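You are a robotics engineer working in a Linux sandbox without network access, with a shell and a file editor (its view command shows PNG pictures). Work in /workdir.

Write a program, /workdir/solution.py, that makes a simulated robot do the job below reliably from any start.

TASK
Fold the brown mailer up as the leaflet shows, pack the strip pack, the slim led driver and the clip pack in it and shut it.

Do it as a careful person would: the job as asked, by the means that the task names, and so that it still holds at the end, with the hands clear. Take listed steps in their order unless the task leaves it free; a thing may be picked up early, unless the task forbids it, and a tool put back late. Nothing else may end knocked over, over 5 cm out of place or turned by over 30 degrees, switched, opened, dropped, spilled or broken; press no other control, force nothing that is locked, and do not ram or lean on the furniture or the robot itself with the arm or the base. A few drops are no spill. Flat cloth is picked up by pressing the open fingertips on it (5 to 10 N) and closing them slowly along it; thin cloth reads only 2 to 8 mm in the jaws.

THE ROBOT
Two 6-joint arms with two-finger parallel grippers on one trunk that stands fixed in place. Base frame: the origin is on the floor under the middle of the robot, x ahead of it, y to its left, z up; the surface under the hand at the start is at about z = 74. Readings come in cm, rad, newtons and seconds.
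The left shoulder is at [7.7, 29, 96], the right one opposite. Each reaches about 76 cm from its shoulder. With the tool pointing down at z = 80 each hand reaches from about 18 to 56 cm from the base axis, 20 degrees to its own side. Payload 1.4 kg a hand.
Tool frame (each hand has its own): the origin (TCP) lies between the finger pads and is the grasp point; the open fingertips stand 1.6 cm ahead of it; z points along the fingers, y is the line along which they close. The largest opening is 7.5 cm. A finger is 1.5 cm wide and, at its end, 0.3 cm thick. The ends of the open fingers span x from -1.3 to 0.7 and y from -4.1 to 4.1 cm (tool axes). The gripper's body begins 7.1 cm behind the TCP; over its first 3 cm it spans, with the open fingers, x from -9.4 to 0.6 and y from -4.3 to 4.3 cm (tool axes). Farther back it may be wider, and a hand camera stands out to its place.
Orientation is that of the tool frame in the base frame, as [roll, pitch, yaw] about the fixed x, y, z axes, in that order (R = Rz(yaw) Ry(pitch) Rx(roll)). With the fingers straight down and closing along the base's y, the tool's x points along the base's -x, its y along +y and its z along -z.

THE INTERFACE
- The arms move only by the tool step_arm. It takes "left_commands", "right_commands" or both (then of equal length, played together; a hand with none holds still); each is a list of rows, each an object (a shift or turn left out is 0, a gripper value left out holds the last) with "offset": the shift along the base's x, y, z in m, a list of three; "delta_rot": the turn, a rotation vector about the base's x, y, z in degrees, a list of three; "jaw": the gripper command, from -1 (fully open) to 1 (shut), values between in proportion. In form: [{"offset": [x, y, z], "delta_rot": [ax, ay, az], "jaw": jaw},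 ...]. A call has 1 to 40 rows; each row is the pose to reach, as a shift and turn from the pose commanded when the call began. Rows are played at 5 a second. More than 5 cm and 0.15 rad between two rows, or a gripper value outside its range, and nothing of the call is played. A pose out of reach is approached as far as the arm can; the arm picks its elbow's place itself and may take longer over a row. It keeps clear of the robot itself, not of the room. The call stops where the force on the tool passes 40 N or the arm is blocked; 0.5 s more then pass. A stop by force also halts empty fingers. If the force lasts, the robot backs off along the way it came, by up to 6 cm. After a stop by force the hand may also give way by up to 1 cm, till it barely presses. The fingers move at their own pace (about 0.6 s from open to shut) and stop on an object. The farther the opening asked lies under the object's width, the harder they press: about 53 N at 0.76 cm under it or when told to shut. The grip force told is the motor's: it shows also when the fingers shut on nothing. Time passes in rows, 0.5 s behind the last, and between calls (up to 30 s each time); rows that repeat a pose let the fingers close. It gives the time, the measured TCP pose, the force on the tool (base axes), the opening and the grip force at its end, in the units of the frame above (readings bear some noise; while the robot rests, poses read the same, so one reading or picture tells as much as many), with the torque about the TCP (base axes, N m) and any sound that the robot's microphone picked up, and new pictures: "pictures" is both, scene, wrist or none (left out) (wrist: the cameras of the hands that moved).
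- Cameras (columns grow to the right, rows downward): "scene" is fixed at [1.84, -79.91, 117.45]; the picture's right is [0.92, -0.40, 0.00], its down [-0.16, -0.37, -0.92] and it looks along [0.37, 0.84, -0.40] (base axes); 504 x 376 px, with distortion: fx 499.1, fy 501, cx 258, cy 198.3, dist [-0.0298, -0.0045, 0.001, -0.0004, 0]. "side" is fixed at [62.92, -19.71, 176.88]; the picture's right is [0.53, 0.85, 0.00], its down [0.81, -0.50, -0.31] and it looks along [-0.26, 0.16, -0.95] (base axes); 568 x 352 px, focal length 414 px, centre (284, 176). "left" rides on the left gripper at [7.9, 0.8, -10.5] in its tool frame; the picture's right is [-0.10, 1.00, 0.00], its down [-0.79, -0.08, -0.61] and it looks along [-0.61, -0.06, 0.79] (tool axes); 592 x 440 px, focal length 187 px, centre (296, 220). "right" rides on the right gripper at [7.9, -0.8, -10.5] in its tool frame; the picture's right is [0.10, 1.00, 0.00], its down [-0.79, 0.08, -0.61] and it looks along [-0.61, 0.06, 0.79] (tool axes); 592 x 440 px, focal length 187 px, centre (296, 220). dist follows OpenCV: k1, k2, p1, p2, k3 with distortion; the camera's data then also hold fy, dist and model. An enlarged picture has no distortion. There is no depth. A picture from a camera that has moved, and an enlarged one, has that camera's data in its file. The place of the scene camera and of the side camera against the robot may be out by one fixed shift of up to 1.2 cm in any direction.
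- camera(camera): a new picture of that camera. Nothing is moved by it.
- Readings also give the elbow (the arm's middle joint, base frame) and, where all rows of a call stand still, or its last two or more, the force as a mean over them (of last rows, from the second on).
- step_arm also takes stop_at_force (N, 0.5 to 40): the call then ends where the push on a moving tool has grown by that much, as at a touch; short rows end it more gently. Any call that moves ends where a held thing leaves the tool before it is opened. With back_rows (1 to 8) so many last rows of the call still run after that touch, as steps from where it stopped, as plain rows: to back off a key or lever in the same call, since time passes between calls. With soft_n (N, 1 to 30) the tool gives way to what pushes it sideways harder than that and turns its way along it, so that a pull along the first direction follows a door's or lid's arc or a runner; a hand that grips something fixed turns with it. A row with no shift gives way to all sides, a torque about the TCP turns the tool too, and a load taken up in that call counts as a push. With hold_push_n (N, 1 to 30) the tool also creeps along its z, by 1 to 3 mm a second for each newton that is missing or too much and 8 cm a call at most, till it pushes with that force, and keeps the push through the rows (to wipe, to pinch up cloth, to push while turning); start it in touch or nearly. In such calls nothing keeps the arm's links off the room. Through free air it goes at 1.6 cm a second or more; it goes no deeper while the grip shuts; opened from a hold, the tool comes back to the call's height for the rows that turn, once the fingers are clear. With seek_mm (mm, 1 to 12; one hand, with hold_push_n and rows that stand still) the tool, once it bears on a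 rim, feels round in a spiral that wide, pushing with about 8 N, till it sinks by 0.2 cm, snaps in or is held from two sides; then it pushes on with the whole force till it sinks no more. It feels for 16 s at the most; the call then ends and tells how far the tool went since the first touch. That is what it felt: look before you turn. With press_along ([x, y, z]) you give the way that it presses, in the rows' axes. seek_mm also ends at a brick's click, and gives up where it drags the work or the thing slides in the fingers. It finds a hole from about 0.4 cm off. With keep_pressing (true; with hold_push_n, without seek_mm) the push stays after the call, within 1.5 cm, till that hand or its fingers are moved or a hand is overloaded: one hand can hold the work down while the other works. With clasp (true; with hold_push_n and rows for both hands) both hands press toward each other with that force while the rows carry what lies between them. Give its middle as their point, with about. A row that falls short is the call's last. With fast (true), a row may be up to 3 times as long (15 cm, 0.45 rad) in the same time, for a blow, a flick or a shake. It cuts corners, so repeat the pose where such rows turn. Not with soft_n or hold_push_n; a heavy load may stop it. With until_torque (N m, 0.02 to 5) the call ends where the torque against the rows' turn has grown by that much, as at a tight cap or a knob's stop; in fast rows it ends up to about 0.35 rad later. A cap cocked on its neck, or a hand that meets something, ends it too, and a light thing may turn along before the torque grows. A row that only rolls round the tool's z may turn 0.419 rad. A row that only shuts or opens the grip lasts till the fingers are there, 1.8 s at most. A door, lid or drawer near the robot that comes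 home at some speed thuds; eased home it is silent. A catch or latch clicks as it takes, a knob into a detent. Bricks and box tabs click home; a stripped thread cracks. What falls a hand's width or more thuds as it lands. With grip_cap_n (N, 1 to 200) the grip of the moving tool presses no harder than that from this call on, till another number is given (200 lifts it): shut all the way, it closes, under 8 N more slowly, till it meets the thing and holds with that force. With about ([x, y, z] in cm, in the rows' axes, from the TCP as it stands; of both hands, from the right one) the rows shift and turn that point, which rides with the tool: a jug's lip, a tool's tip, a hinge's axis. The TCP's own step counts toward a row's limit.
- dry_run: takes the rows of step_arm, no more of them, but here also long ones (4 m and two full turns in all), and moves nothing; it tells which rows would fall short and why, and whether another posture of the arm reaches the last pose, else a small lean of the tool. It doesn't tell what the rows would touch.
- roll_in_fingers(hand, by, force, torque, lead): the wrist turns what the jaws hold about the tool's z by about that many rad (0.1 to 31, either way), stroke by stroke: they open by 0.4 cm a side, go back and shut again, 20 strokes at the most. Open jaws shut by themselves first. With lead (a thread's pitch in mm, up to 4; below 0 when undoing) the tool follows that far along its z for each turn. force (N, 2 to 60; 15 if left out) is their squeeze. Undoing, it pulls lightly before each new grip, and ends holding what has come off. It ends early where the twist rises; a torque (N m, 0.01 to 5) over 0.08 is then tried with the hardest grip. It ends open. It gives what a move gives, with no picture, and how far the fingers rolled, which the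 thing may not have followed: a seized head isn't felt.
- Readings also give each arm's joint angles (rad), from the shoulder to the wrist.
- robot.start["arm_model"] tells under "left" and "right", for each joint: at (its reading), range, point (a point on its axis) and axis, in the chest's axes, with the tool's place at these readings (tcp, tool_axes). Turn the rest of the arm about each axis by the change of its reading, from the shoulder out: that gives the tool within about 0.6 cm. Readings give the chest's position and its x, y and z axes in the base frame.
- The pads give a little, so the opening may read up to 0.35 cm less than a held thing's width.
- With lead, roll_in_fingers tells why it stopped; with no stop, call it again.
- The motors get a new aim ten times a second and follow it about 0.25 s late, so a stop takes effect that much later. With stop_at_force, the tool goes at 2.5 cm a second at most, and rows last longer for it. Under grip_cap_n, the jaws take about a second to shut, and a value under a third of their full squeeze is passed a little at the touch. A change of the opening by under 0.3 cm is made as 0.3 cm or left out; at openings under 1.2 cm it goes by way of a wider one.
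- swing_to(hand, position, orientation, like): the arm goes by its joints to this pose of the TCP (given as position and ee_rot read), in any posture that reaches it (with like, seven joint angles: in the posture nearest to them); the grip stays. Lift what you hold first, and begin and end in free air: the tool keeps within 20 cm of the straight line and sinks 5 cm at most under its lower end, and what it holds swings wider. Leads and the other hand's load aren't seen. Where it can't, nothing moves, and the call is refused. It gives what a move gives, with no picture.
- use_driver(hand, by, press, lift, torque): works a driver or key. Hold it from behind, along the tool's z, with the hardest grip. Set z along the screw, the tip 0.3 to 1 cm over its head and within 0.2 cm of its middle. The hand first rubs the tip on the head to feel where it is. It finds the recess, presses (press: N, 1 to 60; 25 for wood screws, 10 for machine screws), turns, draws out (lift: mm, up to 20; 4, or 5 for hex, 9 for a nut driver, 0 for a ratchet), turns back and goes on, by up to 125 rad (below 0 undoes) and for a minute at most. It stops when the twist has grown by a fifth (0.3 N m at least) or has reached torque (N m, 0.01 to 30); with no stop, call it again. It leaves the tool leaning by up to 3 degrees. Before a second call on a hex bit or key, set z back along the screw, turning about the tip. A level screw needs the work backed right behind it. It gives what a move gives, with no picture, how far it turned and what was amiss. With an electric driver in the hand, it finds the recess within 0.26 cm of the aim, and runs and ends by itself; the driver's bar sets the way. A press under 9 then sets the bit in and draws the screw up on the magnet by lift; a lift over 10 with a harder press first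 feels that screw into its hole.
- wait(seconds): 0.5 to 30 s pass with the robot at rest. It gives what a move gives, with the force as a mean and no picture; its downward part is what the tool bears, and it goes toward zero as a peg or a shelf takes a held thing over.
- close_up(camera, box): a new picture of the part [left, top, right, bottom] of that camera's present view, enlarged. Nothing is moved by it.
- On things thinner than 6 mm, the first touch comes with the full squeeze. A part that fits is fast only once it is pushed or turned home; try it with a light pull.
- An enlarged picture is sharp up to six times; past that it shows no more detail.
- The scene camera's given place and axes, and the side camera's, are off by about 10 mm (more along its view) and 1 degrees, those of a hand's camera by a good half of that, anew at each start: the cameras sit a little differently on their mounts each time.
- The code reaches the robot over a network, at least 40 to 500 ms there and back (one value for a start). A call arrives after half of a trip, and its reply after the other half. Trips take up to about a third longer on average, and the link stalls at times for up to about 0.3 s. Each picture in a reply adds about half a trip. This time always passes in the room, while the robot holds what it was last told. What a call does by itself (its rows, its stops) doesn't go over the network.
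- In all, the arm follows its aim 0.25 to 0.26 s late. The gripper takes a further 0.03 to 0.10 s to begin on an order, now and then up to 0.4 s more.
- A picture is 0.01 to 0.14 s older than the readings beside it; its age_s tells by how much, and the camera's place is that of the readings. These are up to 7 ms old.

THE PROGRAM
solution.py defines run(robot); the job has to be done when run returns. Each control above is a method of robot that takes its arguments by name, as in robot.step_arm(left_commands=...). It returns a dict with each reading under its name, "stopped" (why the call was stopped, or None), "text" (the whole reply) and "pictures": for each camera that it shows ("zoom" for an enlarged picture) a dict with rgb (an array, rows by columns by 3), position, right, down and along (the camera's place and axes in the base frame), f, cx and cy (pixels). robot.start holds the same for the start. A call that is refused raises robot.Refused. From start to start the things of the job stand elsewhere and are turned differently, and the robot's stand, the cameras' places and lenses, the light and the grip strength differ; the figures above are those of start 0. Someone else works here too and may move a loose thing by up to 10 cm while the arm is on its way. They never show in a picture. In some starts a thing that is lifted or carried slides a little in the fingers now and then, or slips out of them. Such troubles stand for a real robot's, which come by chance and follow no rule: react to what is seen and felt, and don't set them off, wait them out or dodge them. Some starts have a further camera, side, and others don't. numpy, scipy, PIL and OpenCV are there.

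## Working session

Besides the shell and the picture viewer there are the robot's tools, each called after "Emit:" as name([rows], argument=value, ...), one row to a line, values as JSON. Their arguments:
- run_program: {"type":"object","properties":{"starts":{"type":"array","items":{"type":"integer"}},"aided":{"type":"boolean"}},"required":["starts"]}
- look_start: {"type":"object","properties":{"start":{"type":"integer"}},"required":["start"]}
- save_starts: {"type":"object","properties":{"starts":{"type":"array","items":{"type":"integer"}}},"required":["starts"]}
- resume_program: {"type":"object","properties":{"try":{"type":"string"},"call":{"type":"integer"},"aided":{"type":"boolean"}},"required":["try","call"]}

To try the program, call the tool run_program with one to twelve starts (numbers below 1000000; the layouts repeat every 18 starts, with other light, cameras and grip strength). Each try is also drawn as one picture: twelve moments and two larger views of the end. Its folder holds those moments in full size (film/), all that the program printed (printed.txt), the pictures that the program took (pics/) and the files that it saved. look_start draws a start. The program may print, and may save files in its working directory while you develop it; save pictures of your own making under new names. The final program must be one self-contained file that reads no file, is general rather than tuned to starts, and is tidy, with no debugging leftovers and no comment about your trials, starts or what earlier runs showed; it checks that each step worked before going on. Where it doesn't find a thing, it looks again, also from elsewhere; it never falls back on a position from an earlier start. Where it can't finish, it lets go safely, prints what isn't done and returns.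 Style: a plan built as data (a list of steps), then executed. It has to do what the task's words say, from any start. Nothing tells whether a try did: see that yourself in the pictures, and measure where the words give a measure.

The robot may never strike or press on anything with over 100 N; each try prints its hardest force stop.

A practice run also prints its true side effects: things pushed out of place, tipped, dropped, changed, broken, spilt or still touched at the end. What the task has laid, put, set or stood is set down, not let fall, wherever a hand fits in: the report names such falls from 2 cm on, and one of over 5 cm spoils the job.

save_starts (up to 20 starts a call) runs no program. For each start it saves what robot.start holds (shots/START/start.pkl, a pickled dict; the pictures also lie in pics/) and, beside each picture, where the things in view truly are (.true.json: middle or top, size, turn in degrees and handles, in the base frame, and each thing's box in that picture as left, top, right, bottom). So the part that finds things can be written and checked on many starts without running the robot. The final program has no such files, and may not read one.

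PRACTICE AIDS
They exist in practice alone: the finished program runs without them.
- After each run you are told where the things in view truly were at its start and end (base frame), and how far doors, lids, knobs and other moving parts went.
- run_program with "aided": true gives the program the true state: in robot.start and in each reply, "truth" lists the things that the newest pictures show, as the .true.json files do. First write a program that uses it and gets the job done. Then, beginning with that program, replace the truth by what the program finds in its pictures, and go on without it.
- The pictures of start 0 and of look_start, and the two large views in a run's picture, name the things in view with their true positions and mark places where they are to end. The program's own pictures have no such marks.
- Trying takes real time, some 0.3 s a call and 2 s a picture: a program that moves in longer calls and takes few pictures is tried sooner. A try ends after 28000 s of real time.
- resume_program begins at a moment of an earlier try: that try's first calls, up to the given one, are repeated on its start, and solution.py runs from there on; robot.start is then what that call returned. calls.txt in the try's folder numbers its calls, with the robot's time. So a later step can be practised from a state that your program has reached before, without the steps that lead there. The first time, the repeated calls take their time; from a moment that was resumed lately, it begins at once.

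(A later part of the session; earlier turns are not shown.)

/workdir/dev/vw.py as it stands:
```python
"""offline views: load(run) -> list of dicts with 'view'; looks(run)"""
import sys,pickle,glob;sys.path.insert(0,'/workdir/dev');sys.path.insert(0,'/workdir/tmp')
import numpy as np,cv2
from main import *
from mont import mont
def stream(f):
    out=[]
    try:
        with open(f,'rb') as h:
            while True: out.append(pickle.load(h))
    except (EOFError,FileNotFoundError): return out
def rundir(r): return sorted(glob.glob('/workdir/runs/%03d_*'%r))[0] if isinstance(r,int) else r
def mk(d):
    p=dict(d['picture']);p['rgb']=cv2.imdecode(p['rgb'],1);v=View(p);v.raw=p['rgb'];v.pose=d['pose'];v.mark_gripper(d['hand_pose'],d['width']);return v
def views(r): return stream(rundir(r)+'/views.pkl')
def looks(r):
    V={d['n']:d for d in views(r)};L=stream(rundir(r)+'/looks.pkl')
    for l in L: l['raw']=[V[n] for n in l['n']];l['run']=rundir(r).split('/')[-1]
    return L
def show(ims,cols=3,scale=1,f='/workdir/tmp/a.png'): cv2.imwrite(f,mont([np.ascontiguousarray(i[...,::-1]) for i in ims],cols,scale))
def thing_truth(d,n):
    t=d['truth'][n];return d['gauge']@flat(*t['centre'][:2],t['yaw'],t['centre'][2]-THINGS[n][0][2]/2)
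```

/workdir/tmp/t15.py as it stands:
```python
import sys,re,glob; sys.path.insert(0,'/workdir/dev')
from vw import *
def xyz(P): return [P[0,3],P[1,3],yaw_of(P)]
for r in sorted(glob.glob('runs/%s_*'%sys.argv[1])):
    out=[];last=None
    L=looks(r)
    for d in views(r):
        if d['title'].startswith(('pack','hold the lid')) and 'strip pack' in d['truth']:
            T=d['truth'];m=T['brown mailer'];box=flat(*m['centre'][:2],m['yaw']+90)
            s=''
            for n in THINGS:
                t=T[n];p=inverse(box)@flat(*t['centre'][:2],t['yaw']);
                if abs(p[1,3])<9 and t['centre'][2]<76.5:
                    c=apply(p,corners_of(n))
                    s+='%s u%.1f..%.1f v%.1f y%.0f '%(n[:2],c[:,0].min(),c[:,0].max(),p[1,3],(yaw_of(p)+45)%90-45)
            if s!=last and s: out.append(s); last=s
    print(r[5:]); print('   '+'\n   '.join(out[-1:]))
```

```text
truly, at the end (base frame, cm): brown mailer middle [45.7, -1.1, 75.0], turned -98.0 degrees; strip pack middle [40.4, -34.9, 74.8], turned 0.0 degrees; brown mailer inside top [46.1, -1.1, 75.1], turned -98.0 degrees; slim led driver middle [40.5, 35.0, 74.9], turned 0.0 degrees; clip pack middle [40.8, 43.1, 74.8], turned 180.0 degrees; brown mailer right back ear middle [51.1, -14.1, 77.1], turned to -0.5 degrees (shut 90.0, open 0.0); brown mailer front wall middle [36.6, 0.2, 76.3], turned to 0.7 degrees (shut 90.0, open 0.0); brown mailer left front ear middle [38.4, 12.2, 76.3], turned to 0.2 degrees (shut 90.0, open 0.0); brown mailer right lid wing middle [55.2, -13.7, 85.4], turned to 0.1 degrees (shut 90.0, open 0.0); brown mailer right outer wall middle [43.8, -14.1, 75.0], turned to 0.4 degrees (shut 90.0, open 0.0); brown mailer right wall top middle [43.3, -17.8, 75.0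], turned to -0.0 degrees (shut 90.0, open 0.0); brown mailer right inner wall middle [42.8, -21.4, 75.0], turned to -0.0 degrees (shut 90.0, open 0.0); brown mailer left outer wall middle [47.5, 12.0, 75.0], turned to 0.4 degrees (shut 90.0, open 0.0); brown mailer back wall middle [52.9, -2.1, 77.2], turned to 72.1 degrees (shut 90.0, open 0.0); brown mailer left wall top middle [48.0, 15.6, 75.0], turned to -0.0 degrees (shut 90.0, open 0.0); brown mailer lid middle [56.8, -2.7, 85.4], turned to -0.0 degrees (shut 90.0, open 0.0)
truly, parts that move: brown mailer left wall top turns from 90 (shut) to 0 (open) degrees: 0 at the start, 0 to 0 on the way, -0 at the end; brown mailer left outer wall turns from 90 (shut) to 0 (open) degrees: -0 at the start, -0 to 0.4 on the way, 0.4 at the end; brown mailer left inner wall turns from 90 (shut) to 0 (open) degrees: 0 at the start, 0 to 0 on the way, -0 at the end; brown mailer right outer wall turns from 90 (shut) to 0 (open) degrees: -0 at the start, -0 to 0.8 on the way, 0.4 at the end; brown mailer left back ear turns from 90 (shut) to 0 (open) degrees: 0 at the start, -78.9 to 63.3 on the way, -3.3 at the end; brown mailer front wall turns from 90 (shut) to 0 (open) degrees: 0 at the start, 0 to 0.8 on the way, 0.7 at the end; brown mailer right front ear turns from 90 (shut) to 0 (open) degrees: -0 at the start, -0 to 0.8 on the way, 0.7 at the end; brown mailer right wall top turns from 90 (shut) to 0 (open) degrees: 0 at the start, 0 to 0 on the way, -0 at the end
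STOPPED raise the front wall Trouble('stopped in row 11 (left hand): the force on the tool passed its limit at 48 N (the readings are from after the stop); the commanded pose is now the measured one')

start 49: the program ran to its end; ended at 783 s after 406 calls; force stops 0; side effects: none; picture: runs/097_start49/film.png
truly, at the start (base frame, cm): brown mailer middle [31.2, 5.3, 74.1], turned -84.0 degrees; strip pack middle [30.7, -30.0, 74.8], turned -147.0 degrees; brown mailer inside top [31.6, 5.4, 74.3], turned -84.0 degrees; slim led driver middle [39.2, 48.0, 74.9], turned 138.0 degrees; clip pack middle [46.9, 36.3, 74.8], turned 102.0 degrees; brown mailer right front ear middle [23.4, -7.7, 74.1], turned to -0.0 degrees (shut 90.0, open 0.0); brown mailer left inner wall middle [29.1, 25.7, 74.1], turned to 0.0 degrees (shut 90.0, open 0.0); brown mailer right outer wall middle [32.6, -7.8, 74.1], turned to -0.0 degrees (shut 90.0, open 0.0); brown mailer left wall top middle [29.5, 22.1, 74.1], turned to 0.0 degrees (shut 90.0, open 0.0); brown mailer right wall top middle [33.0, -11.5, 74.1], turned to 0.0 degrees (shut 90.0, open 0.0); brown mailer front wall middle [22.1, 4.4, 74.1], turned to 0.0 degrees (shut 90.0, open 0.0); brown mailer left outer wall middle [29.9, 18.5, 74.1], turned to -0.0 degrees (shut 90.0, open 0.0); brown mailer left back ear middle [39.1, 18.4, 74.1], turned to 0.0 degrees (shut 90.0, open 0.0); brown mailer right inner wall middle [33.4, -15.1, 74.1], turned to 0.0 degrees (shut 90.0, open 0.0); brown mailer right back ear middle [41.6, -5.8, 74.1], turned to 0.0 degrees (shut 90.0, open 0.0); brown mailer back wall middle [40.5, 6.3, 74.1], turned to -0.0 degrees (shut 90.0, open 0.0)
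truly, at the end (base frame, cm): brown mailer middle [41.1, -0.4, 74.1], turned -88.0 degrees; strip pack middle [38.2, -0.8, 75.1], turned -88.0 degrees; brown mailer left wall top middle [40.8, 9.1, 80.9], turned to 89.6 degrees (shut 90.0, open 0.0); brown mailer right wall top middle [41.3, -9.9, 80.8], turned to 91.6 degrees (shut 90.0, open 0.0); brown mailer left front ear middle [37.5, 9.0, 77.4], turned to 89.5 degrees (shut 90.0, open 0.0); brown mailer right front ear middle [38.0, -10.0, 77.4], turned to 89.5 degrees (shut 90.0, open 0.0); brown mailer left outer wall middle [40.8, 9.4, 77.5], turned to 89.6 degrees (shut 90.0, open 0.0); brown mailer left lid wing middle [40.9, 7.8, 78.2], turned to 100.1 degrees (shut 90.0, open 0.0); brown mailer left inner wall middle [40.8, 8.7, 77.6], turned to 89.8 degrees (shut 90.0, open 0.0); brown mailer right outer wall middle [41.3, -10.3, 77.5], turned to 89.6 degrees (shut 90.0, open 0.0); brown mailer right lid wing middle [41.4, -8.6, 78.2], turned to 103.0 degrees (shut 90.0, open 0.0); brown mailer right inner wall middle [41.3, -9.6, 77.5], turned to 87.8 degrees (shut 90.0, open 0.0); brown mailer left back ear middle [44.0, 9.2, 77.3], turned to 89.5 degrees (shut 90.0, open 0.0); brown mailer lid middle [41.1, -0.4, 80.6], turned to 91.2 degrees (shut 90.0, open 0.0); brown mailer front wall middle [35.1, -0.6, 77.5], turned to 89.2 degrees (shut 90.0, open 0.0); brown mailer tuck flap middle [35.4, -0.6, 77.4], turned to 88.5 degrees (shut 90.0, open 0.0)
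truly, parts that move: brown mailer right front ear turns from 90 (shut) to 0 (open) degrees: -0 at the start, -0 to 172 on the way, 89.5 at the end; brown mailer left inner wall turns from 90 (shut) to 0 (open) degrees: 0 at the start, 0 to 110.3 on the way, 89.8 at the end; brown mailer right outer wall turns from 90 (shut) to 0 (open) degrees: -0 at the start, -0 to 90.4 on the way, 89.6 at the end; brown mailer left wall top turns from 90 (shut) to 0 (open) degrees: 0 at the start, 0 to 99.6 on the way, 89.6 at the end; brown mailer right wall top turns from 90 (shut) to 0 (open) degrees: 0 at the start, 0 to 99.4 on the way, 91.6 at the end; brown mailer front wall turns from 90 (shut) to 0 (open) degrees: 0 at the start, 0 to 91.2 on the way, 89.2 at the end; brown mailer left outer wall turns from 90 (shut) to 0 (open) degrees: -0 at the start, -0.5 to 90.4 on the way, 89.6 at the end; brown mailer left back ear turns from 90 (shut) to 0 (open) degrees: 0 at the start, -78.9 to 170.3 on the way, 89.5 at the end

start 50: the program ran to its end; ended at 285 s after 166 calls; force stops 1, the hardest at 40 N; side effects: mailer right back ear is still touched; picture: runs/097_start50/film.png
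truly, at the start (base frame, cm): brown mailer middle [27.1, -4.2, 74.1], turned -122.0 degrees; strip pack middle [50.0, -34.3, 74.8], turned 107.0 degrees; brown mailer inside top [27.5, -4.4, 74.3], turned -122.0 degrees; slim led driver middle [42.5, 33.1, 74.9], turned 119.0 degrees; clip pack middle [54.2, 13.9, 74.8], turned -51.0 degrees; brown mailer left inner wall middle [37.9, 13.2, 74.1], turned to 0.0 degrees (shut 90.0, open 0.0); brown mailer left wall top middle [36.0, 10.1, 74.1], turned to 0.0 degrees (shut 90.0, open 0.0); brown mailer left outer wall middle [34.1, 7.0, 74.1], turned to -0.0 degrees (shut 90.0, open 0.0); brown mailer left front ear middle [25.8, 10.9, 74.1], turned to -0.0 degrees (shut 90.0, open 0.0); brown mailer right back ear middle [28.5, -19.3, 74.1], turned to 0.0 degrees (shut 90.0, open 0.0); brown mailer back wall middle [35.0, -9.1, 74.1], turned to -0.0 degrees (shut 90.0, open 0.0); brown mailer right outer wall middle [20.2, -15.4, 74.1], turned to -0.0 degrees (shut 90.0, open 0.0); brown mailer right lid wing middle [36.9, -23.4, 74.1], turned to 0.0 degrees (shut 90.0, open 0.0); brown mailer lid middle [42.7, -13.9, 74.1], turned to -0.0 degrees (shut 90.0, open 0.0); brown mailer left back ear middle [41.3, 1.3, 74.1], turned to 0.0 degrees (shut 90.0, open 0.0); brown mailer right wall top middle [18.2, -18.6, 74.1], turned to 0.0 degrees (shut 90.0, open 0.0)
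truly, at the end (base frame, cm): brown mailer middle [44.9, -1.1, 75.1], turned -97.0 degrees; strip pack middle [42.1, -38.6, 74.8], turned -180.0 degrees; brown mailer inside top [45.3, -1.1, 75.2], turned -97.0 degrees; slim led driver middle [39.6, 35.4, 74.9], turned -180.0 degrees; clip pack middle [39.7, 42.5, 74.8], turned 0.0 degrees; brown mailer right back ear middle [50.5, -14.0, 77.5], turned to -1.0 degrees (shut 90.0, open 0.0); brown mailer left front ear middle [37.5, 12.2, 76.0], turned to 0.7 degrees (shut 90.0, open 0.0); brown mailer front wall middle [35.8, 0.1, 76.2], turned to 0.8 degrees (shut 90.0, open 0.0); brown mailer right lid wing middle [54.5, -13.4, 85.9], turned to 0.2 degrees (shut 90.0, open 0.0); brown mailer right outer wall middle [43.1, -14.2, 75.3], turned to 0.0 degrees (shut 90.0, open 0.0); brown mailer right wall top middle [42.7, -17.8, 75.4], turned to -0.0 degrees (shut 90.0, open 0.0); brown mailer right inner wall middle [42.2, -21.4, 75.5], turned to -0.0 degrees (shut 90.0, open 0.0); brown mailer back wall middle [52.1, -2.0, 77.4], turned to 71.9 degrees (shut 90.0, open 0.0); brown mailer left outer wall middle [46.6, 12.0, 74.9], turned to 1.1 degrees (shut 90.0, open 0.0); brown mailer lid middle [55.9, -2.3, 85.6], turned to -0.1 degrees (shut 90.0, open 0.0); brown mailer left wall top middle [47.1, 15.7, 74.9], turned to 0.1 degrees (shut 90.0, open 0.0)
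truly, parts that move: brown mailer left inner wall turns from 90 (shut) to 0 (open) degrees: 0 at the start, 0 to 0 on the way, 0 at the end; brown mailer left wall top turns from 90 (shut) to 0 (open) degrees: 0 at the start, 0 to 0.1 on the way, 0.1 at the end; brown mailer left outer wall turns from 90 (shut) to 0 (open) degrees: -0 at the start, -0 to 1.2 on the way, 1.1 at the end; brown mailer left front ear turns from 90 (shut) to 0 (open) degrees: -0 at the start, -0 to 0.7 on the way, 0.7 at the end; brown mailer right back ear turns from 90 (shut) to 0 (open) degrees: 0 at the start, -79.2 to 51.8 on the way, -1 at the end; brown mailer back wall turns from 90 (shut) to 0 (open) degrees: -0 at the start, -0.1 to 161.2 on the way, 71.9 at the end; brown mailer right outer wall turns from 90 (shut) to 0 (open) degrees: -0 at the start, -0 to 0.1 on the way, 0 at the end; brown mailer right lid wing turns from 90 (shut) to 0 (open) degrees: 0 at the start, 0 to 0.2 on the way, 0.2 at the end
STOPPED raise the front wall Trouble('stopped in row 11 (left hand): the force on the tool passed its limit at 40 N (the readings are from after the stop); the commanded pose is now the measured one')

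start 51: the program ran to its end; ended at 751 s after 406 calls; force stops 0; side effects: none; picture: runs/097_start51/film.png
truly, at the start (base frame, cm): brown mailer middle [32.9, -2.9, 74.1], turned -103.0 degrees; strip pack middle [31.4, -38.5, 74.8], turned 74.0 degrees; brown mailer inside top [33.3, -3.0, 74.3], turned -103.0 degrees; slim led driver middle [28.6, 34.2, 74.9], turned 127.0 degrees; clip pack middle [53.6, 17.9, 74.8], turned 3.0 degrees; brown mailer right back ear middle [39.0, -16.8, 74.1], turned to 0.0 degrees (shut 90.0, open 0.0); brown mailer left front ear middle [26.9, 11.0, 74.1], turned to -0.0 degrees (shut 90.0, open 0.0); brown mailer left outer wall middle [36.0, 9.9, 74.1], turned to -0.0 degrees (shut 90.0, open 0.0); brown mailer right outer wall middle [29.9, -15.7, 74.1], turned to -0.0 degrees (shut 90.0, open 0.0); brown mailer left wall top middle [36.8, 13.5, 74.1], turned to 0.0 degrees (shut 90.0, open 0.0); brown mailer right wall top middle [29.0, -19.3, 74.1], turned to 0.0 degrees (shut 90.0, open 0.0); brown mailer left inner wall middle [37.7, 17.1, 74.1], turned to 0.0 degrees (shut 90.0, open 0.0); brown mailer right inner wall middle [28.2, -22.8, 74.1], turned to 0.0 degrees (shut 90.0, open 0.0); brown mailer right lid wing middle [48.2, -18.0, 74.1], turned to 0.0 degrees (shut 90.0, open 0.0); brown mailer back wall middle [41.9, -5.0, 74.1], turned to -0.0 degrees (shut 90.0, open 0.0); brown mailer front wall middle [24.0, -0.8, 74.1], turned to 0.0 degrees (shut 90.0, open 0.0)
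truly, at the end (base frame, cm): brown mailer middle [39.7, 0.3, 74.1], turned -88.0 degrees; strip pack middle [36.7, 0.2, 75.1], turned -88.0 degrees; brown mailer inside top [40.1, 0.3, 74.3], turned -88.0 degrees; slim led driver middle [42.4, 2.6, 75.2], turned 92.0 degrees; clip pack middle [41.9, -4.1, 75.1], turned 3.0 degrees; brown mailer left wall top middle [39.2, 9.8, 80.8], turned to 92.7 degrees (shut 90.0, open 0.0); brown mailer right wall top middle [40.1, -9.2, 80.8], turned to 92.2 degrees (shut 90.0, open 0.0); brown mailer left front ear middle [35.9, 9.6, 77.4], turned to 89.5 degrees (shut 90.0, open 0.0); brown mailer right front ear middle [36.8, -9.4, 77.4], turned to 89.5 degrees (shut 90.0, open 0.0); brown mailer left outer wall middle [39.2, 10.1, 77.5], turned to 89.6 degrees (shut 90.0, open 0.0); brown mailer right outer wall middle [40.1, -9.6, 77.5], turned to 89.6 degrees (shut 90.0, open 0.0); brown mailer left lid wing middle [39.4, 8.5, 78.2], turned to 100.2 degrees (shut 90.0, open 0.0); brown mailer left inner wall middle [39.3, 9.4, 77.5], turned to 86.7 degrees (shut 90.0, open 0.0); brown mailer right lid wing middle [40.1, -7.8, 78.2], turned to 103.1 degrees (shut 90.0, open 0.0); brown mailer right inner wall middle [40.1, -8.8, 77.5], turned to 87.2 degrees (shut 90.0, open 0.0); brown mailer left back ear middle [42.4, 9.9, 77.3], turned to 89.5 degrees (shut 90.0, open 0.0)
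truly, parts that move: brown mailer right back ear turns from 90 (shut) to 0 (open) degrees: 0 at the start, -79.3 to 172 on the way, 89.5 at the end; brown mailer left front ear turns from 90 (shut) to 0 (open) degrees: -0 at the start, -0 to 172 on the way, 89.5 at the end; brown mailer left outer wall turns from 90 (shut) to 0 (open) degrees: -0 at the start, -0 to 90.4 on the way, 89.6 at the end; brown mailer right outer wall turns from 90 (shut) to 0 (open) degrees: -0 at the start, -0.1 to 90.4 on the way, 89.6 at the end; brown mailer left wall top turns from 90 (shut) to 0 (open) degrees: 0 at the start, 0 to 99.2 on the way, 92.7 at the end; brown mailer right wall top turns from 90 (shut) to 0 (open) degrees: 0 at the start, 0 to 99.5 on the way, 92.2 at the end; brown mailer left inner wall turns from 90 (shut) to 0 (open) degrees: 0 at the start, 0 to 109.4 on the way, 86.7 at the end; brown mailer right inner wall turns from 90 (shut) to 0 (open) degrees: 0 at the start, 0 to 108.2 on the way, 87.2 at the end

start 52: the program ran to its end; ended at 675 s after 375 calls; force stops 0; side effects: none; picture: runs/097_start52/film.png
truly, at the start (base frame, cm): brown mailer middle [38.4, 3.6, 74.1], turned -115.0 degrees; strip pack middle [64.5, -26.9, 74.8], turned -106.0 degrees; brown mailer inside top [38.8, 3.5, 74.3], turned -115.0 degrees; slim led driver middle [44.9, 39.6, 74.9], turned 162.0 degrees; clip pack middle [62.3, 25.3, 74.8], turned 57.0 degrees; brown mailer left front ear middle [35.2, 18.5, 74.1], turned to -0.0 degrees (shut 90.0, open 0.0); brown mailer left wall top middle [45.5, 18.9, 74.1], turned to 0.0 degrees (shut 90.0, open 0.0); brown mailer left outer wall middle [43.9, 15.6, 74.1], turned to -0.0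 degrees (shut 90.0, open 0.0); brown mailer left inner wall middle [47.0, 22.2, 74.1], turned to 0.0 degrees (shut 90.0, open 0.0); brown mailer front wall middle [30.0, 7.5, 74.1], turned to 0.0 degrees (shut 90.0, open 0.0); brown mailer right front ear middle [25.0, -3.5, 74.1], turned to -0.0 degrees (shut 90.0, open 0.0); brown mailer right wall top middle [31.3, -11.7, 74.1], turned to 0.0 degrees (shut 90.0, open 0.0); brown mailer right outer wall middle [32.8, -8.4, 74.1], turned to -0.0 degrees (shut 90.0, open 0.0); brown mailer right inner wall middle [29.8, -15.0, 74.1], turned to 0.0 degrees (shut 90.0, open 0.0); brown mailer right back ear middle [41.6, -11.2, 74.1], turned to 0.0 degrees (shut 90.0, open 0.0); brown mailer left back ear middle [51.8, 10.8, 74.1], turned to 0.0 degrees (shut 90.0, open 0.0)
truly, at the end (base frame, cm): brown mailer middle [41.7, -0.3, 74.1], turned -87.0 degrees; strip pack middle [39.2, -0.7, 75.1], turned 94.0 degrees; clip pack middle [44.3, -4.7, 75.1], turned -177.0 degrees; brown mailer left wall top middle [41.2, 9.2, 80.8], turned to 91.6 degrees (shut 90.0, open 0.0); brown mailer right wall top middle [42.2, -9.8, 80.8], turned to 90.6 degrees (shut 90.0, open 0.0); brown mailer right front ear middle [38.9, -10.0, 77.4], turned to 89.5 degrees (shut 90.0, open 0.0); brown mailer left front ear middle [37.9, 9.0, 77.4], turned to 89.5 degrees (shut 90.0, open 0.0); brown mailer left outer wall middle [41.2, 9.6, 77.5], turned to 89.6 degrees (shut 90.0, open 0.0); brown mailer right outer wall middle [42.2, -10.1, 77.5], turned to 89.6 degrees (shut 90.0, open 0.0); brown mailer left lid wing middle [41.3, 8.0, 78.2], turned to 99.4 degrees (shut 90.0, open 0.0); brown mailer right lid wing middle [42.2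, -8.4, 78.2], turned to 102.9 degrees (shut 90.0, open 0.0); brown mailer left inner wall middle [41.2, 8.8, 77.5], turned to 87.8 degrees (shut 90.0, open 0.0); brown mailer right inner wall middle [42.2, -9.4, 77.5], turned to 88.8 degrees (shut 90.0, open 0.0); brown mailer left back ear middle [44.4, 9.4, 77.3], turned to 89.5 degrees (shut 90.0, open 0.0); brown mailer lid middle [41.7, -0.3, 80.6], turned to 91.2 degrees (shut 90.0, open 0.0); brown mailer front wall middle [35.7, -0.6, 77.5], turned to 89.2 degrees (shut 90.0, open 0.0)
truly, parts that move: brown mailer left front ear turns from 90 (shut) to 0 (open) degrees: -0 at the start, -0 to 172 on the way, 89.5 at the end; brown mailer left wall top turns from 90 (shut) to 0 (open) degrees: 0 at the start, 0 to 99.6 on the way, 91.6 at the end; brown mailer left outer wall turns from 90 (shut) to 0 (open) degrees: -0 at the start, -0.1 to 90.4 on the way, 89.6 at the end; brown mailer left inner wall turns from 90 (shut) to 0 (open) degrees: 0 at the start, 0 to 102.5 on the way, 87.8 at the end; brown mailer front wall turns from 90 (shut) to 0 (open) degrees: 0 at the start, 0 to 91.4 on the way, 89.2 at the end; brown mailer right front ear turns from 90 (shut) to 0 (open) degrees: -0 at the start, -0 to 172 on the way, 89.5 at the end; brown mailer right wall top turns from 90 (shut) to 0 (open) degrees: 0 at the start, 0 to 99 on the way, 90.6 at the end; brown mailer right outer wall turns from 90 (shut) to 0 (open) degrees: -0 at the start, -0.2 to 90.4 on the way, 89.6 at the end
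```

```bash
cd /workdir && ./R 97; for s in 48 50 51; do echo "## $s"; ./F 097_start$s "raise the front" "centre the" 200 | head -14; done
```

```text
097_start48 STOPPED raise the front wall Trouble('stopped in row 11 (left hand): the force on the tool passed its limit at 48 N (the readings are from after the stop); the commanded pose is now the measured one')
097_start48 final odd {'Ltop': 0, 'Louter': 0, 'Linner': 0, 'Router': 0, 'Lbe': -3, 'front': 1, 'Rfe': 1, 'Rtop': 0, 'back': 72, 'Lfe': 0, 'Rbe': 0, 'Rinner': 0, 'Lwing': 0, 'Rwing': 0, 'lid': 0, 'tuck': 0, 'base': 8}
097_start50 STOPPED raise the front wall Trouble('stopped in row 11 (left hand): the force on the tool passed its limit at 40 N (the readings are from after the stop); the commanded pose is now the measured one')
097_start50 final odd {'Linner': 0, 'Ltop': 0, 'Louter': 1, 'Lfe': 1, 'Rbe': -1, 'back': 72, 'Router': 0, 'Rwing': 0, 'lid': 0, 'Lbe': -3, 'Rtop': 0, 'tuck': 0, 'Lwing': 0, 'Rinner': 0, 'front': 1, 'Rfe': 0, 'base': 7}
find the things            usual 9;  097/51:15
set the slim led driver aside usual 18;  097/48:32
set the clip pack aside    usual 18;  097/50:28
raise the back wall        usual 44;  097/43:52 097/45:70 097/47:60 097/48:54 097/50:52
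raise the front wall       usual 22;  097/47:26
pack the strip pack        usual 26;  097/49:56
## 48
=== call 159, 312 s: raise the front wall
#160 314s raise_front_wall:1172 L[5.7 9.0 3.7] lag[0.2 0.1 -0.1] F[2 2 -1] w0.20 R[2.6 14.1 3.9] lag[0.3 -0.0 0.0] F[2 2 -3] w0.20 box[-1.7 -1.6 -7.6] Lbe=4 back=87 Rbe=4
#161 316s raise_front_wall:1174/let_go:748 L[6.1 11.7 3.7] F[-5 -0 2] w2.99 box[0.2 0.3 0.4] Lbe=-3
#162 317s raise_front_wall:1174/let_go:749 L[5.8 14.8 6.6] lag[-0.1 -0.0 -0.4] F[3 1 -2] w2.99 box[0.2 0.3 0.4] 
#163 319s raise_front_wall:1175 R[7.9 11.6 3.5] lag[0.3 -0.0 0.1] F[-5 -0 1] w0.20 box[0.3 0.5 0.1] back=72 Rbe=-0 base=8
#164 323s raise_front_wall:1176 L[-1.9 20.1 16.8] lag[0.1 0.1 -0.2] F[3 -0 1] w4.99 box[0.3 0.4 0.3] 
#165 327s raise_front_wall:1178 L[-11.0 8.3 9.2] lag[-0.1 0.1 -0.2] F[0 -1 1] w4.99 box[0.3 0.5 0.2] 
  LOOK raise_front_wall:1179 0.2s err[0.07 -0.03 0.16] base 8/8 back 72/72 front 1/1 Lbe -4/-3 
   !! #168 step_arm ['stopped in row 11 (left hand): the force on the tool passed its limit at 48 N (the readings are from after the stop); the commanded pose is now the measured one']
#168 332s raise_front_wall:1180 L[-9.1 5.1 1.9] F[-5 4 9] w4.99 
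STOPPED raise the front wall Trouble('stopped in row 11 (left hand): the force on the tool passed its limit at 48 N (the readings are from after the stop); the commanded pose is now the measured one')
final {'Ltop': 0, 'Louter': 0, 'Linner': 0, 'Router': 0, 'Lbe': -3, 'front': 1, 'Rfe': 1, 'Rtop': 0, 'back': 72, 'Lfe': 0, 'Rbe': 0, 'Rinner': 0, 'Lwing': 0, 'Rwing': 0, 'lid': 0, 'tuck': 0, 'base': 8
## 50
=== call 157, 268 s: raise the front wall
#158 270s raise_front_wall:1172 L[5.5 9.3 3.7] F[-5 1 1] w0.21 R[2.4 13.6 3.9] lag[-0.1 -0.2 0.1] F[4 0 -3] w0.21 box[-1.9 -1.3 -8.3] Rbe=3 back=87 Lbe=5
#159 271s raise_front_wall:1174/let_go:748 L[5.6 11.7 3.5] lag[-0.2 0.0 -0.2] F[4 1 -1] w3.02 Lbe=-2
#160 272s raise_front_wall:1174/let_go:749 L[5.5 14.7 6.6] lag[-0.2 -0.2 -0.4] F[2 -0 -1] w3.02 
#161 274s raise_front_wall:1175 R[7.6 11.5 3.5] F[-5 0 2] w0.21 Rbe=-1 back=72 base=7
#162 277s raise_front_wall:1176 L[-2.0 20.0 16.7] lag[0.0 -0.0 -0.3] F[4 1 0] w5.01 
#163 282s raise_front_wall:1178 L[-11.1 8.3 9.2] lag[-0.2 0.1 -0.2] F[-0 -1 2] w5.01 
  LOOK raise_front_wall:1179 0.2s err[0.22 -0.22 0.31] base 8/7 back 73/72 front 0/1 Lbe -4/-3 
   !! #166 step_arm ['stopped in row 11 (left hand): the force on the tool passed its limit at 40 N (the readings are from after the stop); the commanded pose is now the measured one']
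#166 285s raise_front_wall:1180 L[-10.9 5.3 2.0] F[-1 0 2] w5.01 
STOPPED raise the front wall Trouble('stopped in row 11 (left hand): the force on the tool passed its limit at 40 N (the readings are from after the stop); the commanded pose is now the measured one')
final {'Linner': 0, 'Ltop': 0, 'Louter': 1, 'Lfe': 1, 'Rbe': -1, 'back': 72, 'Router': 0, 'Rwing': 0, 'lid': 0, 'Lbe': -3, 'Rtop': 0, 'tuck': 0, 'Lwing': 0, 'Rinner': 0, 'front': 1, 'Rfe': 0, 'base': 
## 51
=== call 139, 246 s: raise the front wall
#140 247s raise_front_wall:1172 L[5.9 9.6 4.0] lag[0.1 0.1 0.2] F[1 2 1] w0.21 R[2.3 13.4 3.8] F[2 1 -0] w0.21 box[-1.9 -1.2 -8.3] Rbe=4 back=87 Lbe=4
#141 249s raise_front_wall:1174/let_go:748 L[6.1 11.8 4.1] F[-4 -1 1] w3.01 Lbe=-2
#142 250s raise_front_wall:1174/let_go:749 L[5.8 14.9 6.9] lag[-0.0 0.0 -0.3] F[1 -1 -3] w3.01 
#143 252s raise_front_wall:1175 R[7.8 11.5 3.5] lag[0.2 -0.1 0.1] F[-3 1 1] w0.21 Rbe=-0 back=72 base=8
#144 255s raise_front_wall:1176 L[-1.8 20.0 17.0] lag[0.2 -0.0 -0.0] F[4 1 0] w5.01 
#145 260s raise_front_wall:1178 L[-11.0 8.2 9.3] F[3 -0 -2] w5.01 
  LOOK raise_front_wall:1179 0.2s err[0.12 0.03 0.30] base 8/8 back 72/72 front 2/1 Lbe -4/-2 
#148 263s raise_front_wall:1180 L[-8.3 5.3 2.2] lag[-0.2 0.1 -0.2] F[-1 0 2] w5.01 
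   !! #149 step_arm ['stopped in row 11 (left hand): the held thing left the tool; the commanded pose is now the measured one']
#150 268s raise_front_wall:1181 L[-7.8 5.1 3.6] lag[0.5 -0.1 0.6] F[-2 1 4] w0.97 box[0.5 -0.1 0.2] back=74 front=26
#151 274s raise_front_wall:1183/grip:739 L[-7.6 5.0 3.7] lag[0.7 -0.2 0.7] F[0 -0 2] w0.28 back=71 front=39
#152 275s raise_front_wall:1183/grip:742 L[-7.8 5.0 3.5] lag[0.5 -0.2 0.5] F[-0 -0 -0] w0.62 front=34
#153 277s raise_front_wall:1183/grip:743 L[-7.7 5.0 3.7] lag[0.6 -0.2 0.7] F[-0 -0 2] w0.23 front=40
```

```bash
cd /workdir && ./F 097_start44 "pack the strip" "hold the lid" 200 | grep -v "centre_box\|LOOK"; python3 tmp/t15.py 097 | paste - - | cut -c1-220
```

```text
=== call 239, 384 s: pack the strip pack
#244 388s pick:1538 R[-2.0 34.8 8.5] lag[-0.1 -0.1 0.3] F[-1 -0 1] w7.45 
#246 390s pick:1542 R[-0.8 34.8 4.6] lag[0.1 -0.1 0.3] F[0 0 1] w5.55 
#247 392s pick:1543 R[0.1 34.8 0.6] lag[-0.2 -0.1 0.1] F[-1 0 2] w5.55 
#248 395s pick:1545 R[0.1 34.9 0.6] F[-0 -0 1] w3.10g16 
#250 402s put_in:1635 R[-1.0 -0.1 9.5] F[-2 3 -0] w3.10g17 st[40.3 0.4 83.9 -91.0 18.0]
#252 406s put_in:1639 R[1.4 0.2 1.5] F[-2 2 1] w3.10g16 st[42.6 0.1 75.8 -91.0 18.0]
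#253 408s put_in:1641/release:1558 R[1.4 0.2 1.5] F[-2 2 1] w4.10 st[42.8 0.1 75.1 -91.0 0.0]
#254 410s put_in:1642 R[-0.8 0.0 9.3] lag[0.2 -0.1 -0.1] F[3 -3 0] w4.10 
#255 411s look_into_box:1651 R[0.0 -4.2 10.1] lag[0.0 -0.2 0.1] F[-3 5 0] w6.00 
#257 413s slide_to_front:1663 R[1.5 0.1 5.9] F[2 -3 -2] w0.00 
#258 416s slide_to_front:1664 R[0.7 -0.2 1.2] lag[0.5 -0.2 0.2] F[0 -0 -1] w0.00 st[40.0 0.3 75.1 -95.0 0.0]
#259 420s slide_to_front:1666 R[-0.4 -3.5 1.3] lag[0.6 -0.1 0.2] F[-1 2 0] w0.00 st[39.1 0.2 75.1 -89.0 0.0]
#260 420s slide_to_front:1667 R[1.2 -3.5 1.2] F[3 -2 0] w0.00 
#261 424s slide_to_front:1666 R[-0.6 3.3 1.2] lag[0.4 -0.1 0.1] F[-1 0 -1] w0.00 st[38.7 0.3 75.1 -91.0 0.0]
#262 425s slide_to_front:1667 R[1.3 3.3 1.2] F[-0 -0 2] w0.00 
#263 427s slide_to_front:1668 R[0.2 -0.0 8.9] lag[0.2 -0.0 -0.1] F[-0 -0 -2] w0.00 
#264 431s pack:1681 R[-6.9 23.0 21.1] F[4 1 1] w0.00 box[-0.3 -0.0 0.0] 
=== call 265, 432 s: pack the slim led driver
#270 437s pick:1538 L[-6.9 45.9 8.2] F[1 1 1] w7.50 
#272 438s pick:1542 L[-6.8 44.8 4.6] lag[-0.1 0.1 0.3] F[0 1 1] w6.20 
#273 441s pick:1543 L[-6.5 43.8 0.6] F[0 0 1] w6.20 
#274 444s pick:1545 L[-6.4 43.8 0.5] F[-0 -0 0] w3.77g18 
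#276 449s put_in:1635 L[-0.3 3.1 9.7] lag[-0.4 -0.1 0.1] F[-3 3 -1] w3.77g18 sl[40.8 3.4 84.0 -91.0 21.0]
#278 454s put_in:1639 L[2.4 3.4 1.5] lag[-0.2 0.2 -0.0] F[-0 -1 1] w3.77g18 sl[43.5 3.6 75.8 -91.0 21.0]
#279 456s put_in:1641/release:1558 L[2.5 3.3 1.5] lag[-0.1 0.2 0.0] F[-0 -0 1] w4.78 sl[43.6 3.6 75.2 -92.0 0.0]
#280 457s put_in:1642 L[-0.0 3.0 9.4] lag[-0.1 -0.2 -0.2] F[1 0 -2] w4.78 
#281 459s look_into_box:1651 L[0.0 -4.0 10.2] lag[0.0 -0.0 0.2] F[-4 5 0] w5.97 
#283 463s pack:1681 L[-7.0 23.2 20.8] lag[0.0 0.2 -0.2] F[3 0 1] w5.97 
=== call 284, 464 s: pack the clip pack
#289 470s pick:1538 L[13.7 33.4 6.8] lag[-0.2 0.0 0.1] F[-4 0 1] w7.47 
#291 471s pick:1542 L[15.1 36.8 3.8] lag[-0.3 0.2 0.1] F[-5 -0 1] w6.58 
#292 473s pick:1543 L[16.2 39.1 0.9] lag[-0.3 0.1 0.1] F[-4 -1 1] w6.58 
#293 477s pick:1545 L[16.3 39.1 0.8] F[-0 -0 1] w4.15g17 
#295 483s put_in:1635 L[-0.2 -4.4 9.6] lag[-0.2 0.0 0.1] F[-3 3 -0] w4.15g16 cl[40.1 -3.8 83.8 -2.0 11.0]
#297 488s put_in:1639 L[3.0 -4.6 1.9] lag[0.4 -0.1 0.4] F[0 0 2] w4.15g16 st[39.6 0.3 76.1 -97.0 69.0] cl[43.4 -3.8 76.1 -2.0 11.0]
#298 489s put_in:1641/release:1558 L[2.9 -4.5 1.8] lag[0.3 -0.0 0.3] F[-1 1 2] w5.15 st[40.0 0.3 75.9 -99.0 90.0] sl[43.7 3.9 75.2 -92.0 0.0] cl[43.3 -3.9 75.1 -2.0 0.0]
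#299 491s put_in:1642 L[0.1 -4.6 9.3] lag[0.0 -0.1 -0.2] F[3 -2 -2] w5.15 
#300 495s look_into_box:1651 L[0.0 -3.9 10.1] F[-3 4 -1] w5.95 
#302 499s pack:1681 L[-7.0 23.2 21.0] lag[-0.0 0.2 -0.0] F[3 2 1] w5.95 
=== call 303, 500 s: make way for the wings
#307 504s make_way_for_wings:1695 L[1.2 9.5 9.9] lag[-0.4 0.0 -0.1] F[-3 2 2] w2.95 R[1.4 9.6 9.9] lag[-0.2 0.1 -0.1] F[-2 2 1] w3.00 
#308 505s make_way_for_wings:1696 L[1.4 9.5 4.6] lag[-0.2 -0.0 0.1] F[-0 -2 2] w2.95 R[1.7 9.4 4.6] F[0 -0 1] w3.00 
#309 507s make_way_for_wings:1697 L[1.4 9.5 3.9] lag[-0.2 -0.0 0.1] F[-0 -0 2] w1.05 R[1.7 9.5 4.0] lag[0.1 0.0 0.2] F[-1 -1 2] w1.10 
#310 509s make_way_for_wings:1698 L[1.5 9.4 1.3] F[-0 -0 2] w1.05 R[1.7 9.4 1.5] lag[0.1 -0.1 0.2] F[-1 0 1] w1.10 Rtop=92 Ltop=92
#311 510s make_way_for_wings:1701 L[1.5 9.5 1.3] F[0 -0 1] w2.35 R[1.7 9.5 1.4] F[0 -0 1] w2.40 
#312 511s make_way_for_wings:1701 L[1.5 9.5 1.3] F[-1 0 2] w3.65 R[1.7 9.5 1.4] F[-0 -0 0] w3.70 sl[43.9 3.1 75.2 -91.0 0.0]
#313 512s make_way_for_wings:1701 L[1.5 9.5 1.3] F[-0 0 2] w4.95 R[1.7 9.5 1.4] F[0 -0 0] w5.00 sl[44.0 2.6 75.2 -90.0 0.0]
#314 514s make_way_for_wings:1702 L[1.5 9.5 3.8] lag[-0.1 -0.0 -0.2] F[-0 -0 -2] w3.45 R[1.7 9.5 4.0] F[-1 -0 -2] w3.50 
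#315 515s make_way_for_wings:1703 L[1.6 9.6 9.9] F[-0 -0 -2] w3.45 R[1.6 9.5 9.9] F[-1 -0 -3] w3.50 
=== call 316, 516 s: hold the lid
097_start43	   st u-4.2..-1.0 v-0.2 y0 sl u0.9..5.1 v2.2 y2 cl u-0.6..5.0 v-4.4 y0 
097_start44	   st u-3.6..1.2 v-0.1 y-8 sl u0.8..4.7 v2.2 y1 cl u-0.6..5.0 v-4.3 y0 
097_start45	   st u-4.4..-1.0 v-0.1 y1 sl u0.9..5.3 v2.2 y4 cl u-0.9..4.7 v-4.5 y0 
097_start46	   st u-4.5..-1.3 v0.0 y0 sl u0.9..5.3 v2.2 y4 cl u-1.0..4.6 v-4.4 y-1 
097_start47	   st u-4.3..-1.1 v0.0 y0 sl u0.6..4.8 v2.3 y2 cl u-0.7..4.9 v-4.4 y-1 
097_start48	   
097_start49	   st u-4.6..-1.2 v-0.2 y1 sl u0.8..5.1 v2.3 y3 cl u-0.9..4.8 v-4.2 y1 
097_start50	   
097_start51	   st u-4.5..-1.1 v0.0 y-1 sl u0.8..4.6 v2.1 y0 cl u-0.8..4.8 v-4.4 y0 
097_start52	   st u-4.1..-0.7 v-0.2 y1 sl u0.8..5.2 v2.3 y4 cl u-0.4..5.2 v-4.3 y0 
```

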